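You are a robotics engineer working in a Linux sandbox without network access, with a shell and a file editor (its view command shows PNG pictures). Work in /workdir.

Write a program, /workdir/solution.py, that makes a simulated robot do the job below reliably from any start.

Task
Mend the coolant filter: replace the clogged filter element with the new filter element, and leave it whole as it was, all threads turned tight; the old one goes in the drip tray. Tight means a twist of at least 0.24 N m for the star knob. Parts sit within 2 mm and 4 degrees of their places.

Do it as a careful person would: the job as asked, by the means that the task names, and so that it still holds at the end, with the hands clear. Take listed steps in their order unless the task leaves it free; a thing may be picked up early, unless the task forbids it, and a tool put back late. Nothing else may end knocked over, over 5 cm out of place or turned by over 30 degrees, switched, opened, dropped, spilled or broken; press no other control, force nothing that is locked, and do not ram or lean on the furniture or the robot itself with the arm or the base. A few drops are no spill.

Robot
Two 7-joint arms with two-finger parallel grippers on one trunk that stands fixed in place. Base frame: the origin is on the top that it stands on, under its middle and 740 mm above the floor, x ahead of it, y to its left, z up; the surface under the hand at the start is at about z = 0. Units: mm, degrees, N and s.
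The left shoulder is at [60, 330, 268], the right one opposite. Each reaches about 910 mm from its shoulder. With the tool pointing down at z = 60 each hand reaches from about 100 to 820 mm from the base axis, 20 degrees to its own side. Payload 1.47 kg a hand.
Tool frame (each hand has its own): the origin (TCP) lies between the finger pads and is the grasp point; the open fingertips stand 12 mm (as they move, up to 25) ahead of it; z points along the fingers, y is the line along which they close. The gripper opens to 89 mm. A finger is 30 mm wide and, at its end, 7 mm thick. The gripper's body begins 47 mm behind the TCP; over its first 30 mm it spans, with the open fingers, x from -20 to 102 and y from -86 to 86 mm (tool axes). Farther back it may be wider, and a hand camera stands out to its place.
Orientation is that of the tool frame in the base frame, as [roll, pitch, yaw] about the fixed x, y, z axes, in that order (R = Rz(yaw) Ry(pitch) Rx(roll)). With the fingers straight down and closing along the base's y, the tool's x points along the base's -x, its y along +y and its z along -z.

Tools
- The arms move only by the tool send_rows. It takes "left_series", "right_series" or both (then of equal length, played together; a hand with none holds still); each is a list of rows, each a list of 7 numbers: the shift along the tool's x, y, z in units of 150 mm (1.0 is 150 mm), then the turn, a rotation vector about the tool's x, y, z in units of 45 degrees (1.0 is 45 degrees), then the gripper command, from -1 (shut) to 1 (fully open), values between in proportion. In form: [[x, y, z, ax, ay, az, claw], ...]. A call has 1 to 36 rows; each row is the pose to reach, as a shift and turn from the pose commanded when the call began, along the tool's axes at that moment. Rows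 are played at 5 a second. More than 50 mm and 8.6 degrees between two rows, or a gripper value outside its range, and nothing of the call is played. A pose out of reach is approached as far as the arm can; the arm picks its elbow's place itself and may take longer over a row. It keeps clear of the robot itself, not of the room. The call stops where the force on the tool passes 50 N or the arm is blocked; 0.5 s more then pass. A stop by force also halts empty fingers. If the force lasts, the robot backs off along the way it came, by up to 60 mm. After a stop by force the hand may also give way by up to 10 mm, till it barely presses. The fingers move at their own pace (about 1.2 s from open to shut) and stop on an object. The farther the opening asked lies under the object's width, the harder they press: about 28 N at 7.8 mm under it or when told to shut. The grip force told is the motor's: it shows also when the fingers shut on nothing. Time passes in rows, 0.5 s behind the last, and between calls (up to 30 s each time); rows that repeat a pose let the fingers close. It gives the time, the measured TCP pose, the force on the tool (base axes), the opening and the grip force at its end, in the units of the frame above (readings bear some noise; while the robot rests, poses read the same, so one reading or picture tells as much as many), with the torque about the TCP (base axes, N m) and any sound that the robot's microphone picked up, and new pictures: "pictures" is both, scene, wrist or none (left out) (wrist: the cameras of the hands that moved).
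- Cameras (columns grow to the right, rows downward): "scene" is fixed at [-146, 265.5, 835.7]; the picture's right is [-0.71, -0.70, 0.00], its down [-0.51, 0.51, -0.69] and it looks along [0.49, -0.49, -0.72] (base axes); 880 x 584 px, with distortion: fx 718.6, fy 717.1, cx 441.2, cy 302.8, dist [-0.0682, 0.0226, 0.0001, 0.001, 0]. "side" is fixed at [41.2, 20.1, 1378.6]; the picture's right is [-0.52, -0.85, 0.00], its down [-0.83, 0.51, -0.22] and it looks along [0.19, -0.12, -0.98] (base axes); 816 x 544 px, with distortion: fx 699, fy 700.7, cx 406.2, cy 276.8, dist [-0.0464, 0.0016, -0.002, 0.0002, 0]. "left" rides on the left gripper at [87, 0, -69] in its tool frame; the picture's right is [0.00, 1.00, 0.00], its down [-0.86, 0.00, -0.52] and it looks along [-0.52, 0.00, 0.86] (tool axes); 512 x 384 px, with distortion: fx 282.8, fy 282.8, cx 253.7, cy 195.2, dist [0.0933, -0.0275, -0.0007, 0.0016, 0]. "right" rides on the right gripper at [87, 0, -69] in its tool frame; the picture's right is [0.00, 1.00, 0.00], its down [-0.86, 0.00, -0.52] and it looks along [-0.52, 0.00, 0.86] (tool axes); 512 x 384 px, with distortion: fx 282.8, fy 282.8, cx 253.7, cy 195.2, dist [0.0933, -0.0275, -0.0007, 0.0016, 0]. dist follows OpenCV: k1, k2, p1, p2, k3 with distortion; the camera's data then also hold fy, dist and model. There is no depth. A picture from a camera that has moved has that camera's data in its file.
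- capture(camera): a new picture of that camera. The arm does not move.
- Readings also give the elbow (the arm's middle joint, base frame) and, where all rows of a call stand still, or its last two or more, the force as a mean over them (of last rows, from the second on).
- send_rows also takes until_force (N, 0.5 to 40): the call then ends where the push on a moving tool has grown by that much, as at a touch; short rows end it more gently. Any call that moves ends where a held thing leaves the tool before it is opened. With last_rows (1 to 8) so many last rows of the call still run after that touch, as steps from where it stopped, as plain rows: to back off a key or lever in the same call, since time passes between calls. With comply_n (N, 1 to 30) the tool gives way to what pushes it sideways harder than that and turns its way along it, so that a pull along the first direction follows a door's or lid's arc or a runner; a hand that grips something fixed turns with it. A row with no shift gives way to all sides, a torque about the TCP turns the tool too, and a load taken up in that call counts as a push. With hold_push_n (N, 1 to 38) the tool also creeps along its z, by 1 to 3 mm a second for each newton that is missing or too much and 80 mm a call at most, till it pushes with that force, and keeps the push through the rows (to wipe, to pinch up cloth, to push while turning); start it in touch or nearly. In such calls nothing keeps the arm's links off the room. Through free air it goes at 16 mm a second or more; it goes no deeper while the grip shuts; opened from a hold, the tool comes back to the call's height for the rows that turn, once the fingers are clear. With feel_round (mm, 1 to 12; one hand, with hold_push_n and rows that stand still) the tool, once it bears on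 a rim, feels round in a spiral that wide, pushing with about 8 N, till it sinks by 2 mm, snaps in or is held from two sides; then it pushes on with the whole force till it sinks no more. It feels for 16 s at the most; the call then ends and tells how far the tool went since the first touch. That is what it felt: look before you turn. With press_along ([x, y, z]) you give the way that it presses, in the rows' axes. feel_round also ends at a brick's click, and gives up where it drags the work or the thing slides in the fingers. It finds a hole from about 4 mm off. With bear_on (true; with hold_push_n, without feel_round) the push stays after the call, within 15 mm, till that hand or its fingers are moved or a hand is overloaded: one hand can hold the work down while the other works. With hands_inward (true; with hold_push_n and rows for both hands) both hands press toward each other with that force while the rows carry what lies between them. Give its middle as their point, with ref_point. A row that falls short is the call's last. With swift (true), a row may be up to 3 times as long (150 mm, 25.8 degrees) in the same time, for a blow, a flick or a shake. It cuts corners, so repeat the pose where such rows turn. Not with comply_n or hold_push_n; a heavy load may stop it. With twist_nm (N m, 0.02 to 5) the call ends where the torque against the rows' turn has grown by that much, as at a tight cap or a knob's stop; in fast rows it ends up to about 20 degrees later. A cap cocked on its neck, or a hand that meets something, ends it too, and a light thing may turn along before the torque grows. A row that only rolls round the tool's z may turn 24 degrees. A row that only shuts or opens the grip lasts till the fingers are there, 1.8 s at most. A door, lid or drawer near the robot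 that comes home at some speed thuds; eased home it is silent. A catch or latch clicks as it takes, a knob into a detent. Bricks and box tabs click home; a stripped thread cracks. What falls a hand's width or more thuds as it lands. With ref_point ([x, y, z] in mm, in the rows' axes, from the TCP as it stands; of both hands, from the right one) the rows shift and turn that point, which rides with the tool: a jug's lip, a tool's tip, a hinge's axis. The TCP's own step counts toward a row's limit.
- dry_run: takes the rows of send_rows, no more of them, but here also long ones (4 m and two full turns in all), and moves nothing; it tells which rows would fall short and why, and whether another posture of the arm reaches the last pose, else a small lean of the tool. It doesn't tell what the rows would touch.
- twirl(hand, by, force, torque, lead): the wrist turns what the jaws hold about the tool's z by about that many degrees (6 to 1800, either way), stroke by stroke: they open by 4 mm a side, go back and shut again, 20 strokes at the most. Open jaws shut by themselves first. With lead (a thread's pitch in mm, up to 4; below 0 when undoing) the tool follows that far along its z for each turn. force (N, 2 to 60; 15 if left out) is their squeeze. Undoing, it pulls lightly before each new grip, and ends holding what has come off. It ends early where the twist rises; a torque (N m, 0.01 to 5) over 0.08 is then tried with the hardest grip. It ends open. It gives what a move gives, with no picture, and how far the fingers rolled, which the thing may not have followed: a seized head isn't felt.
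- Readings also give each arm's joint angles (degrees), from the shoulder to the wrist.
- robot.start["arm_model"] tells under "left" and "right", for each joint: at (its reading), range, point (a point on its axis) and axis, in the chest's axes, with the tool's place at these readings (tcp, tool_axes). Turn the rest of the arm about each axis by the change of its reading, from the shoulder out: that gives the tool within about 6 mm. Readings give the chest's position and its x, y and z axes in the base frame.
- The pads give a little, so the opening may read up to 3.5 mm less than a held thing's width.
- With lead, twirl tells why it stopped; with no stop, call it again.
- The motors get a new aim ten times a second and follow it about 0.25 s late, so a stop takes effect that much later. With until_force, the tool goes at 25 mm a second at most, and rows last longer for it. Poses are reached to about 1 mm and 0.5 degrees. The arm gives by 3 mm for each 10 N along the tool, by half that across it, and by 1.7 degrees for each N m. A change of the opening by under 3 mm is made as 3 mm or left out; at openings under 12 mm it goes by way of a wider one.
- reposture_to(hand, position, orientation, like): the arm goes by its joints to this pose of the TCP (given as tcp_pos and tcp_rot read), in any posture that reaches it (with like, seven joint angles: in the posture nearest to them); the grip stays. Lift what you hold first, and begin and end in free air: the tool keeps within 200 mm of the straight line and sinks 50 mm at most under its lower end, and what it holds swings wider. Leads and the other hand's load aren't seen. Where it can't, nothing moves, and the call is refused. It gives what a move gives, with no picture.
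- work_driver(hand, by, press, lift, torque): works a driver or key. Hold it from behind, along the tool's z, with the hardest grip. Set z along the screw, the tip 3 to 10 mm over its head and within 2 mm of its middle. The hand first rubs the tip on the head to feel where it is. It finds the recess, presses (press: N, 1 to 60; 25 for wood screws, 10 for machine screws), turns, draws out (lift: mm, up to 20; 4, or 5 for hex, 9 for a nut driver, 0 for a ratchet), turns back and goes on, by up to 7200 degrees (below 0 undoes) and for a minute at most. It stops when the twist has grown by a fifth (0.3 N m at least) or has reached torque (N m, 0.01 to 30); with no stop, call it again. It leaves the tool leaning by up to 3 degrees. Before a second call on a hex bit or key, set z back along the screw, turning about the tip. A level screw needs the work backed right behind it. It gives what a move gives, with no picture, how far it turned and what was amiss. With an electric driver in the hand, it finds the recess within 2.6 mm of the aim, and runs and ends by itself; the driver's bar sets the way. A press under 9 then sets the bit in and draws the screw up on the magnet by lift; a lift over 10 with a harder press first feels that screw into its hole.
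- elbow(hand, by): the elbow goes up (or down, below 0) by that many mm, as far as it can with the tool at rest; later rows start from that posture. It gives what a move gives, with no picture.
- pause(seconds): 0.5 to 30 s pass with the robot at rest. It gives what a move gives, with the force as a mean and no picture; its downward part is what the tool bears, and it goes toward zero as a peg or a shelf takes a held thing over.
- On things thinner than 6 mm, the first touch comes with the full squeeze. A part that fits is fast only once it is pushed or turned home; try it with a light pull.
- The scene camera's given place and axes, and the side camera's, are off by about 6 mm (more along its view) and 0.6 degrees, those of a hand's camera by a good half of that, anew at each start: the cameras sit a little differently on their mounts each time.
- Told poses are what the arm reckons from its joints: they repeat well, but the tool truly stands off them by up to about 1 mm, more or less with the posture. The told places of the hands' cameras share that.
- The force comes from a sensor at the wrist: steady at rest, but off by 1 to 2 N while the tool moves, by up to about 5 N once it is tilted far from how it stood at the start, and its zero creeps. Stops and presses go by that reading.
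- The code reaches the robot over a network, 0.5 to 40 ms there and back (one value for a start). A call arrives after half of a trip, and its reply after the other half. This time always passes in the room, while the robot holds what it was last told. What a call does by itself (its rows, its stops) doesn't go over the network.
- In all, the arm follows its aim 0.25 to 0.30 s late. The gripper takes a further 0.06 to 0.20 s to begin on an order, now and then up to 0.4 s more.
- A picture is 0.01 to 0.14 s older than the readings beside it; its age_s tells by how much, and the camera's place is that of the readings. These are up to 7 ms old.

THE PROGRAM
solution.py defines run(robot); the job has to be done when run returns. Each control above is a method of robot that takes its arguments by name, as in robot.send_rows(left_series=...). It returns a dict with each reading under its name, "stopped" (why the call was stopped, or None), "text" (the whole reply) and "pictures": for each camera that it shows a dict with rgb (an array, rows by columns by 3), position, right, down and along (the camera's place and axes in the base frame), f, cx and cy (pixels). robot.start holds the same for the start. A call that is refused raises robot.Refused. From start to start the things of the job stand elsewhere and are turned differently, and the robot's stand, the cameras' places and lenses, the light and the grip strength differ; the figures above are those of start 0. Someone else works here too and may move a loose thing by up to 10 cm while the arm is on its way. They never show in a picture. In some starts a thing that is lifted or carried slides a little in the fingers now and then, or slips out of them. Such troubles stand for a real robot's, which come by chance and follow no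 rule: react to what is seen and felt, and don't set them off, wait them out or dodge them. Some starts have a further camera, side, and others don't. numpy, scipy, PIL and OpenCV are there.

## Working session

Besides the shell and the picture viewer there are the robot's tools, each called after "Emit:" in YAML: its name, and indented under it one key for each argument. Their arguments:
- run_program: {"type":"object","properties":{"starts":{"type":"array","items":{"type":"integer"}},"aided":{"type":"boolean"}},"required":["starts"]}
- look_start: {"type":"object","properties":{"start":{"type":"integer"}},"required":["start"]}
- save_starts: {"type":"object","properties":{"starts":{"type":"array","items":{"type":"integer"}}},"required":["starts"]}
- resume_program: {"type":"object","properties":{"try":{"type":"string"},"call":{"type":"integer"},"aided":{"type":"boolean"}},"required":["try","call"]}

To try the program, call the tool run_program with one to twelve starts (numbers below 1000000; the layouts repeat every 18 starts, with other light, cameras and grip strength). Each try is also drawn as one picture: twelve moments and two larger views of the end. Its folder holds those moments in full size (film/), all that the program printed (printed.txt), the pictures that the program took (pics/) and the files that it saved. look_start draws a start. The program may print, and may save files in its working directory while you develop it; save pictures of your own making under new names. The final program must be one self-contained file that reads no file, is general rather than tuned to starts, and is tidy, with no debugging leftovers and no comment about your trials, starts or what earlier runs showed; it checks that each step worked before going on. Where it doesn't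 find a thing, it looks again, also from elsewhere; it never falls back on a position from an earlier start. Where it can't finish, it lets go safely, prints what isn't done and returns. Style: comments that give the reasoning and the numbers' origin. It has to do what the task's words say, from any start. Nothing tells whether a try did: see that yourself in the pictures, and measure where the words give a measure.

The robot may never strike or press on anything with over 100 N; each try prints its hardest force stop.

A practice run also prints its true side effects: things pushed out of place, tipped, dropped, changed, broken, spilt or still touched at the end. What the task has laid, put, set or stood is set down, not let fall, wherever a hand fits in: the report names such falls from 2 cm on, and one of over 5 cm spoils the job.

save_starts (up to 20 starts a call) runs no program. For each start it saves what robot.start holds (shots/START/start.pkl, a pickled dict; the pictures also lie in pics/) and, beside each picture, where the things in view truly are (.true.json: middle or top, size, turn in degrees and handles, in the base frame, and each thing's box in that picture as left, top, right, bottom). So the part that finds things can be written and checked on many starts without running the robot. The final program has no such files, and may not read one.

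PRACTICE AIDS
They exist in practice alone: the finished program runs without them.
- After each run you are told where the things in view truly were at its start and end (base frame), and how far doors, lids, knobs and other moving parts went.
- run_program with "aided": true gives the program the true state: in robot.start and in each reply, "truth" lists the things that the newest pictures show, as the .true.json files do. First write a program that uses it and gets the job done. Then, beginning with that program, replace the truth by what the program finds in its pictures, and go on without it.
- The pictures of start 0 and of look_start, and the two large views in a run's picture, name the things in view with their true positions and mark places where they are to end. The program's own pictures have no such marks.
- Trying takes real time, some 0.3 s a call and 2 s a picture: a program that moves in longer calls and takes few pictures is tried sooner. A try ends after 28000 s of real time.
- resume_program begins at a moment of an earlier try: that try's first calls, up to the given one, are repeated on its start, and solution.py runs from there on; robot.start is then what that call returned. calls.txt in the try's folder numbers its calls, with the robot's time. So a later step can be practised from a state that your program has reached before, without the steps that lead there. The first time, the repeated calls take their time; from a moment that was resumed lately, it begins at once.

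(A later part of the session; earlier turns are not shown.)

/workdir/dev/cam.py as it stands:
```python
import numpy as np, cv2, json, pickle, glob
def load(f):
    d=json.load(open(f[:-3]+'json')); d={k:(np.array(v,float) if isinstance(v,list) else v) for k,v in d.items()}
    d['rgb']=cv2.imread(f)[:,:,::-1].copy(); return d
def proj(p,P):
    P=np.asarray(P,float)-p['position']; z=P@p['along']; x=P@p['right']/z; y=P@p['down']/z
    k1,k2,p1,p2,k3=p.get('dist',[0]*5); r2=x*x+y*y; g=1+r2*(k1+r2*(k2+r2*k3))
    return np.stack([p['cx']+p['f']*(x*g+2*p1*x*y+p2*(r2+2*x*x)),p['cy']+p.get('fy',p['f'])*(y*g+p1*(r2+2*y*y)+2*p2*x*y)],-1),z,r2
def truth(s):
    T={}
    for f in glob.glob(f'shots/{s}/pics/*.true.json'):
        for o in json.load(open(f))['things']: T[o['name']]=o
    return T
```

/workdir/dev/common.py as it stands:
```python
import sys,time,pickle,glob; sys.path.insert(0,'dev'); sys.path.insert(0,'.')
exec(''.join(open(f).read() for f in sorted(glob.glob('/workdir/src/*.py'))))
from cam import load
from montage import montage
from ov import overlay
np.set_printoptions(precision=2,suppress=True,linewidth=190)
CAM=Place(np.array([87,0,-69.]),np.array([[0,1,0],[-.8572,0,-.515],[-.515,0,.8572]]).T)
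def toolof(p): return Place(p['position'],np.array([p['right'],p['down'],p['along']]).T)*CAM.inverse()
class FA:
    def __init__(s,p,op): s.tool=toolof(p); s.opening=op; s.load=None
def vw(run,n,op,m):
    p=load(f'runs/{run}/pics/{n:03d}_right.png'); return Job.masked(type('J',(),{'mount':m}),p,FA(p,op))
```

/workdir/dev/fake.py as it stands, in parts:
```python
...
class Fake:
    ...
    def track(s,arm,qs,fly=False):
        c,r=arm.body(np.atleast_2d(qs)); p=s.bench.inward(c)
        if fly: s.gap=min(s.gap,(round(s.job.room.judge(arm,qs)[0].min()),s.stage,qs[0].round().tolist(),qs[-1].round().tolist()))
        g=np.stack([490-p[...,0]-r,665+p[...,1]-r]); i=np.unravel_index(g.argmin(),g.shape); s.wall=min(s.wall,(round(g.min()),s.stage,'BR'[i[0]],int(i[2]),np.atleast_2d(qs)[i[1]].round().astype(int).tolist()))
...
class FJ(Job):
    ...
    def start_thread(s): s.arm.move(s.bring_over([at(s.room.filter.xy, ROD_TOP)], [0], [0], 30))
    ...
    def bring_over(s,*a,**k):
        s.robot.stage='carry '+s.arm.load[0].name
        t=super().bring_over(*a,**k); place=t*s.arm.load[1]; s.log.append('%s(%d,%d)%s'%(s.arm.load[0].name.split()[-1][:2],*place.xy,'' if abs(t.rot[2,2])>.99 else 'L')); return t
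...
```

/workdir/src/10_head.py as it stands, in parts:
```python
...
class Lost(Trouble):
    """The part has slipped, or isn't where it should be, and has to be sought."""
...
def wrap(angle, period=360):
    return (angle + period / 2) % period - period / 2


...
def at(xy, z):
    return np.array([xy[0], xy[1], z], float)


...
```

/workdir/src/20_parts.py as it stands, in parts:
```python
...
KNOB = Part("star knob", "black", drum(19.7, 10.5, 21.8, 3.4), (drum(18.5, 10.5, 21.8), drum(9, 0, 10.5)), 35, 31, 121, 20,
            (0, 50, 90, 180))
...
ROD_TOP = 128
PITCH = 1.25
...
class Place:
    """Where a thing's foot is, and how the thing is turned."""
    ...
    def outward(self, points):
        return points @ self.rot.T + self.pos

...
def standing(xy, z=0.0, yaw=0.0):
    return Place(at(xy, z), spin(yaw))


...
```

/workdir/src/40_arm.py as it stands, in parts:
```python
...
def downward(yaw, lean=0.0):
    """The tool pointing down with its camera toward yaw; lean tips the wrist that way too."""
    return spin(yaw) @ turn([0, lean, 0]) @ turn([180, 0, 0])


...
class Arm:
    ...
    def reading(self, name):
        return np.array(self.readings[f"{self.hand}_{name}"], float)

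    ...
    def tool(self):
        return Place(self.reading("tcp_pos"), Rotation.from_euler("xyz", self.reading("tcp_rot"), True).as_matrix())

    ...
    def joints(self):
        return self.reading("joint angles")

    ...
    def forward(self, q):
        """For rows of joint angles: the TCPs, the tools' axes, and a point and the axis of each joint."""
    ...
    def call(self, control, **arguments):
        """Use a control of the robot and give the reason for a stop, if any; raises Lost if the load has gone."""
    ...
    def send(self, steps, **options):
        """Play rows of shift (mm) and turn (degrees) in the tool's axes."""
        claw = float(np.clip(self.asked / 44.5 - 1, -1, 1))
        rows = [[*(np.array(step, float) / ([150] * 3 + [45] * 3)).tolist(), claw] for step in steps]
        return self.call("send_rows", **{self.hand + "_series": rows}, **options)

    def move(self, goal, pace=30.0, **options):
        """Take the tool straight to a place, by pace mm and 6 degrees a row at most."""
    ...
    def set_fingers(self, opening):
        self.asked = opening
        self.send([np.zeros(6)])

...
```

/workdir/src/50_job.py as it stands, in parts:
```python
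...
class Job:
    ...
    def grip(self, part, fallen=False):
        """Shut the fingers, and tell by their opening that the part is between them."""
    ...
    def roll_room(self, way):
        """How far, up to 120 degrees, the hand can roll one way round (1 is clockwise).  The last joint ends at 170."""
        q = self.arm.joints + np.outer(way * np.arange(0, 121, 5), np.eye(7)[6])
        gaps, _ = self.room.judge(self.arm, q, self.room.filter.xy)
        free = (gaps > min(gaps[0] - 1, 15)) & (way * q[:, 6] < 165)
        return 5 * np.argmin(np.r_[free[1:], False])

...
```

```bash
cd /workdir && kill -- -$(cat /tmp/bash_jobs.1000/333b1dddfadd/pid); cat dev/fall.sh dev/fake.py dev/t_survey.py; ls shots | tr '\n' ' '; ls shots/*/pics/*side.png | wc -l
```

```text
#!/bin/bash
cd /workdir; export OMP_NUM_THREADS=1
python3 dev/fake.py 0 1 2 3 4 5 6 7 8 > /tmp/a.txt 2>&1 &
python3 dev/fake.py 9 10 11 12 13 14 15 16 17 >/tmp/b.txt 2>&1; wait; cat /tmp/a.txt /tmp/b.txt
# kinematics-only stand-in for testing the planner on all layouts
exec(open('dev/common.py').read())
from cam import truth
class Refused(Exception): pass
class Fake:
    Refused=Refused
    def __init__(s,n):
        s.start=pickle.load(open(f'shots/{n}/start.pkl','rb')); s.T=truth(n); s.job=None; s.wall=(999,''); s.stage=''; s.j7=0; s.short=0
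        T=s.T; s.F=np.array(T['filter housing']['centre'][:2]); s.bench=standing(s.F,0,T['filter housing']['yaw']+90)
    gap=(999,''); moves=0
    def track(s,arm,qs,fly=False):
        c,r=arm.body(np.atleast_2d(qs)); p=s.bench.inward(c)
        if fly: s.gap=min(s.gap,(round(s.job.room.judge(arm,qs)[0].min()),s.stage,qs[0].round().tolist(),qs[-1].round().tolist()))
        g=np.stack([490-p[...,0]-r,665+p[...,1]-r]); i=np.unravel_index(g.argmin(),g.shape); s.wall=min(s.wall,(round(g.min()),s.stage,'BR'[i[0]],int(i[2]),np.atleast_2d(qs)[i[1]].round().astype(int).tolist()))
    def out(s,arm,q):
        pos,rot,_,_=arm.forward(q[None]); h=arm.hand
        return {h+'_elbow':[0,0,0],h+'_joint angles':q,h+'_tcp_pos':pos[0],h+'_tcp_rot':Rotation.from_matrix(rot[0]).as_euler('xyz',True),'stopped':None}
    def reposture_to(s,hand,position,orientation,like):
        s.moves+=1; arm=s.job.arm if hand=='right' else s.job.idle; s.track(arm,np.linspace(arm.joints,like,10),True); return s.out(arm,np.array(like))
    def send_rows(s,right_series,**k):
        arm=s.job.arm; t0=arm.tool; q=arm.joints[None]
        for r in right_series[::4]+right_series[-1:]:
            t=t0*Place(np.array(r[:3])*150,turn(np.array(r[3:6])*45)); q,ok=arm.solve([t],q)
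            if not ok[0]: s.short+=1; print('short',s.stage,q.round())
            s.track(arm,q)
        o=s.out(arm,q[0]); op=(r[6]+1)*44.5
        o['right_opening']=op if op>1 else (s.job.target.width if s.job.target not in s.job.places or s.job.places[s.job.target].tilt<40 else 2*s.job.target.radius) if not arm.load else arm.opening; o['right_torque']=[0,0,.5]; o['right_wrist_force']=[0,0,0]
        return o
    def twirl(s,**k):
        s.n=getattr(s,'n',0)+1
        return {'stopped':'it has come off' if s.n%6==0 else None,'right_opening':35,'fingers rolled':360}
class FJ(Job):
    def look(s): return None
    def measure(s,view,part,guess,spread): return guess
    def spot(s,view,part): return True
    def start_thread(s): s.arm.move(s.bring_over([at(s.room.filter.xy, ROD_TOP)], [0], [0], 30))
    def note_tray(s,views): return True
    def seen_on_rod(s,views,part): s.places[part]=standing(s.room.filter.xy,part.seat); return True
    def lower(s,tool,clear=0): s.arm.move(tool); return 0
    def reach_for(s,part): s.target=part; s.robot.stage='pick '+part.name; return super().reach_for(part)
    def bring_over(s,*a,**k):
        s.robot.stage='carry '+s.arm.load[0].name
        t=super().bring_over(*a,**k); place=t*s.arm.load[1]; s.log.append('%s(%d,%d)%s'%(s.arm.load[0].name.split()[-1][:2],*place.xy,'' if abs(t.rot[2,2])>.99 else 'L')); return t
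    def survey(s):
        T=s.robot.T; s.log=[]; r=s.room
        r.leaflet=standing(T['leaflet']['centre'][:2],0,T['leaflet']['yaw']+90); r.known.append(r.leaflet.outward(LEAFLET))
        s.note_filter(s.robot.bench); s.places[NEW]=standing(np.array(T['new filter element']['centre'][:2])+s.nudge); r.tray=standing(T['tray']['top'][:2],0,T['tray']['yaw']+90); r.known.append(r.tray.outward(TRAY))
        s.robot.stage='idle'; s.clear_idle_arm()
    def calibrate(s):
        s.robot.stage='cal'; xy=s.room.filter.xy
        s.log.append('views %d+%d'%(len(list(s.circle(xy,330,(-100,0,100)))),len(list(s.circle(xy,215,(130,45,-45,-130))))))
        s.room.square_off()
if __name__=='__main__':
  for n in map(int,sys.argv[1:]):
    t=time.time(); rb=Fake(n); j=FJ(rb); rb.job=j; j.nudge=np.zeros(2)
    try: list(j.work()); r='ok'
    except Trouble as e: r='FAIL %s at %s'%(e,rb.stage)
    print(n,r,'wall',rb.wall[:4],'gap',rb.gap[:2] if rb.gap[0]<12 else '','short',rb.short,'moves',rb.moves,' '.join(j.log[:6]+[x for x in j.log[6:] if 'L' in x]),round(time.time()-t))
exec(open('dev/fake.py').read().split("class FJ")[0])
class SJ(Job):
    def clear_idle_arm(s): pass
    def lookouts(s): return iter(())
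for n in map(int,sys.argv[1:]):
    rb=Fake(n); j=SJ(rb); rb.job=j; T=rb.T; r=j.room
    try: j.survey(); e=''
    except Trouble as x: e=str(x)
    d=lambda p,t:'-' if not p else '%.0f'%np.linalg.norm(p.xy-np.array(t)[:2])
    print(n,list(rb.start['pictures']),'leaf',d(r.leaflet,T['leaflet']['centre']),'filter',d(r.filter,rb.F),'new',d(j.places.get(NEW),T['new filter element']['centre']) if 'new filter element' in T else j.places.get(NEW),'tray',d(r.tray,T['tray']['top']),e)
0 1 10 11 12 13 14 15 16 17 2 3 4 5 6 7 8 9 18
```

```bash
cd /workdir && python3 - <<'E'
s=open('dev/fake.py').read()
s=s.replace("""    def start_thread(s): s.arm.move(s.bring_over([at(s.room.filter.xy, ROD_TOP)], [0], [0], 30))
""","""    rolled=0
    def on_thread(s): return s.rolled<2016 or s.arm.load
    def strokes(s,way,**k):
        for n,(s.rolled,_) in enumerate(super().strokes(way)):
            if s.rolled>=2016: s.robot.strokes.append(n)
            yield s.rolled,s.rolled>=2016
    def tighten(s): return True
""").replace("    gap=(999,''); moves=0\n","    gap=(999,''); moves=0\n").replace("s.j7=0; s.short=0","s.j7=0; s.short=0; s.strokes=[]; s.feet=[]")
s=s.replace("s.track(arm,np.linspace(arm.joints,like,10),True); return","s.track(arm,np.linspace(arm.joints,like,10),True)\n        if arm.load:\n            p,R,_,_=arm.forward(np.linspace(arm.joints,like,6)); s.feet+=[(Place(a,b)*arm.load[1]).outward(arm.load[0].solid)[:,2].min() for a,b in zip(p,R)]\n        return")
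s=s.replace("'moves',rb.moves,","'moves',rb.moves,'strokes',rb.strokes,'feet n%d hi%d mean %.0f min %.0f max %.0f'%(len(rb.feet)/6,(np.array(rb.feet)>70).sum()/6,np.mean(rb.feet),min(rb.feet),max(rb.feet)),")
open('dev/fake.py','w').write(s)
E
timeout 500 ./dev/fall.sh 2>&1 | cut -c1-260 | tail -30
```

```text
(no output)
```

```bash
cd /workdir && pkill -f fake.py; cat > /tmp/prof.py <<'E'
import sys,faulthandler; faulthandler.dump_traceback_later(40,exit=True)
sys.argv=['x','0']; __name__='__main__'
exec(open('dev/fake.py').read())
E
OMP_NUM_THREADS=1 python3 /tmp/prof.py 2>&1 | tail -20; cat /tmp/a.txt /tmp/b.txt
```

```text
Timeout (0:00:40)!
Thread 0x00007fc62655a780 (most recent call first):
  File "<string>", line 599 in solve
  File "<string>", line 26 in send_rows
  File "<string>", line 640 in call
  File "<string>", line 658 in send
  File "<string>", line 666 in move
  File "<string>", line 1371 in strokes
  File "<string>", line 42 in strokes
  File "<string>", line 1391 in unscrew
  File "<string>", line 1205 in pick
  File "<string>", line 1465 in see_to
  File "<string>", line 1496 in work
  File "<string>", line 65 in <module>
  File "/tmp/prof.py", line 3 in <module>
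```

```bash
cd /workdir && python3 - <<'E'
s=open('dev/fake.py').read()
s=s.replace("""        for r in right_series[::4]+right_series[-1:]:
""","""        r=right_series[-1]
        if np.abs(r[:3]).max()<0.01 and np.abs(r[3:5]).max()<0.01: q=q+np.eye(7)[6]*r[5]*45; right_series=[]
        for r in right_series[3::8]+right_series[-1:]:
""")
open('dev/fake.py','w').write(s)
E
timeout 560 ./dev/fall.sh 2>&1 | cut -c1-260 | tail -30;  cat /tmp/a.txt /tmp/b.txt | wc -l
```

```text
0 FAIL the knob does not come to the end of its thread at carry star knob wall (80, 'carry clogged element', 'B', 21) gap (8, 'pick pressure plate') short 0 moves 148 strokes [16, 17, 18, 19, 20, 21, 22, 23, 24, 25, 26, 27, 16, 17, 18, 19, 20, 21, 22, 23, 24, 
1 FAIL the knob does not come to the end of its thread at carry star knob wall (24, 'cal', 'R', 5) gap (8, 'carry pressure plate') short 0 moves 165 strokes [16, 16, 17, 18, 19, 20, 21, 22, 23, 24, 25, 26, 27, 16, 16, 17, 18, 19, 20, 21, 22, 23, 24, 25, 26, 27
2 FAIL the knob does not come to the end of its thread at carry star knob wall (12, 'cal', 'R', 5) gap (8, 'pick pressure plate') short 0 moves 168 strokes [16, 16, 17, 18, 19, 20, 21, 22, 23, 24, 25, 26, 27, 16, 16, 17, 18, 19, 20, 21, 22, 23, 24, 25, 26, 27,
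3 FAIL the knob does not come to the end of its thread at carry star knob wall (31, 'cal', 'R', 5) gap (8, 'pick pressure plate') short 0 moves 176 strokes [16, 16, 17, 18, 19, 20, 21, 22, 23, 24, 25, 26, 27, 16, 16, 17, 18, 19, 20, 21, 22, 23, 24, 25, 26, 27,
4 FAIL the knob does not come to the end of its thread at carry star knob wall (11, 'cal', 'R', 5) gap (8, 'pick pressure plate') short 0 moves 280 strokes [16, 16, 17, 18, 19, 20, 21, 22, 23, 24, 25, 26, 27, 16, 16, 17, 18, 19, 20, 21, 22, 23, 24, 25, 26, 27,
5 FAIL the knob does not come to the end of its thread at carry star knob wall (43, 'cal', 'R', 5) gap (8, 'pick pressure plate') short 0 moves 174 strokes [16, 16, 17, 18, 19, 20, 21, 22, 23, 24, 25, 26, 27, 16, 16, 17, 18, 19, 20, 21, 22, 23, 24, 25, 26, 27,
6 FAIL the knob does not come to the end of its thread at carry star knob wall (127, 'idle', 'B', 21) gap (8, 'pick pressure plate') short 0 moves 153 strokes [16, 16, 17, 18, 19, 20, 21, 22, 23, 24, 25, 26, 27, 16, 16, 17, 18, 19, 20, 21, 22, 23, 24, 25, 26, 
7 FAIL the knob does not come to the end of its thread at carry star knob wall (54, 'cal', 'R', 5) gap (8, 'pick pressure plate') short 0 moves 176 strokes [16, 16, 17, 18, 19, 20, 21, 22, 23, 24, 25, 26, 27, 16, 16, 17, 18, 19, 20, 21, 22, 23, 24, 25, 26, 27,
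8 FAIL the knob does not come to the end of its thread at carry star knob wall (170, 'idle', 'B', 1) gap (8, 'pick pressure plate') short 0 moves 168 strokes [16, 16, 17, 18, 19, 20, 21, 22, 23, 24, 25, 26, 27, 16, 16, 17, 18, 19, 20, 21, 22, 23, 24, 25, 26, 2
9 FAIL the knob does not come to the end of its thread at carry star knob wall (100, 'carry clogged element', 'B', 21) gap (8, 'pick pressure plate') short 0 moves 171 strokes [16, 17, 18, 19, 20, 21, 22, 23, 24, 25, 26, 27, 16, 17, 18, 19, 20, 21, 22, 23, 24,
10 FAIL the knob does not come to the end of its thread at carry star knob wall (159, 'pick new element', 'B', 21) gap (8, 'pick pressure plate') short 0 moves 164 strokes [16, 16, 17, 18, 19, 20, 21, 22, 23, 24, 25, 26, 27, 16, 16, 17, 18, 19, 20, 21, 22, 23,
11 FAIL the knob does not come to the end of its thread at carry star knob wall (154, 'idle', 'B', 21) gap (8, 'pick pressure plate') short 0 moves 150 strokes [16, 16, 17, 18, 19, 20, 21, 22, 23, 24, 25, 26, 27, 16, 16, 17, 18, 19, 20, 21, 22, 23, 24, 25, 26,
12 FAIL the knob does not come to the end of its thread at carry star knob wall (-12, 'cal', 'R', 6) gap (8, 'pick pressure plate') short 0 moves 171 strokes [16, 17, 18, 19, 20, 21, 22, 23, 24, 25, 26, 27, 16, 17, 18, 19, 20, 21, 22, 23, 24, 25, 26, 27, 16, 1
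13 FAIL the knob does not come to the end of its thread at carry star knob wall (60, 'carry clogged element', 'R', 3) gap (8, 'carry star knob') short 0 moves 252 strokes [17, 16, 17, 18, 19, 20, 21, 22, 23, 24, 25, 26, 27, 17, 16, 17, 18, 19, 20, 21, 22, 23, 
14 FAIL the knob does not come to the end of its thread at carry star knob wall (-2, 'cal', 'R', 5) gap (6, 'cal') short 0 moves 291 strokes [33, 34, 35, 36, 37, 38, 39, 40, 41, 42, 43, 44, 45, 46, 47, 48, 49, 50, 51, 52, 53, 54, 55, 33, 34, 35, 36, 37, 38, 39
15 FAIL the knob does not come to the end of its thread at carry star knob wall (20, 'cal', 'R', 6) gap (8, 'pick pressure plate') short 0 moves 171 strokes [16, 17, 18, 19, 20, 21, 22, 23, 24, 25, 26, 27, 16, 17, 18, 19, 20, 21, 22, 23, 24, 25, 26, 27, 16, 17
16 FAIL the knob does not come to the end of its thread at carry star knob wall (113, 'cal', 'R', 27) gap (8, 'carry pressure plate') short 0 moves 164 strokes [16, 16, 17, 18, 19, 20, 21, 22, 23, 24, 25, 26, 27, 16, 16, 17, 18, 19, 20, 21, 22, 23, 24, 25, 26,
17 FAIL the knob does not come to the end of its thread at carry star knob wall (120, 'idle', 'B', 1) gap (8, 'pick pressure plate') short 0 moves 160 strokes [16, 16, 17, 18, 19, 20, 21, 22, 23, 24, 25, 26, 27, 16, 16, 17, 18, 19, 20, 21, 22, 23, 24, 25, 26, 
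18
```

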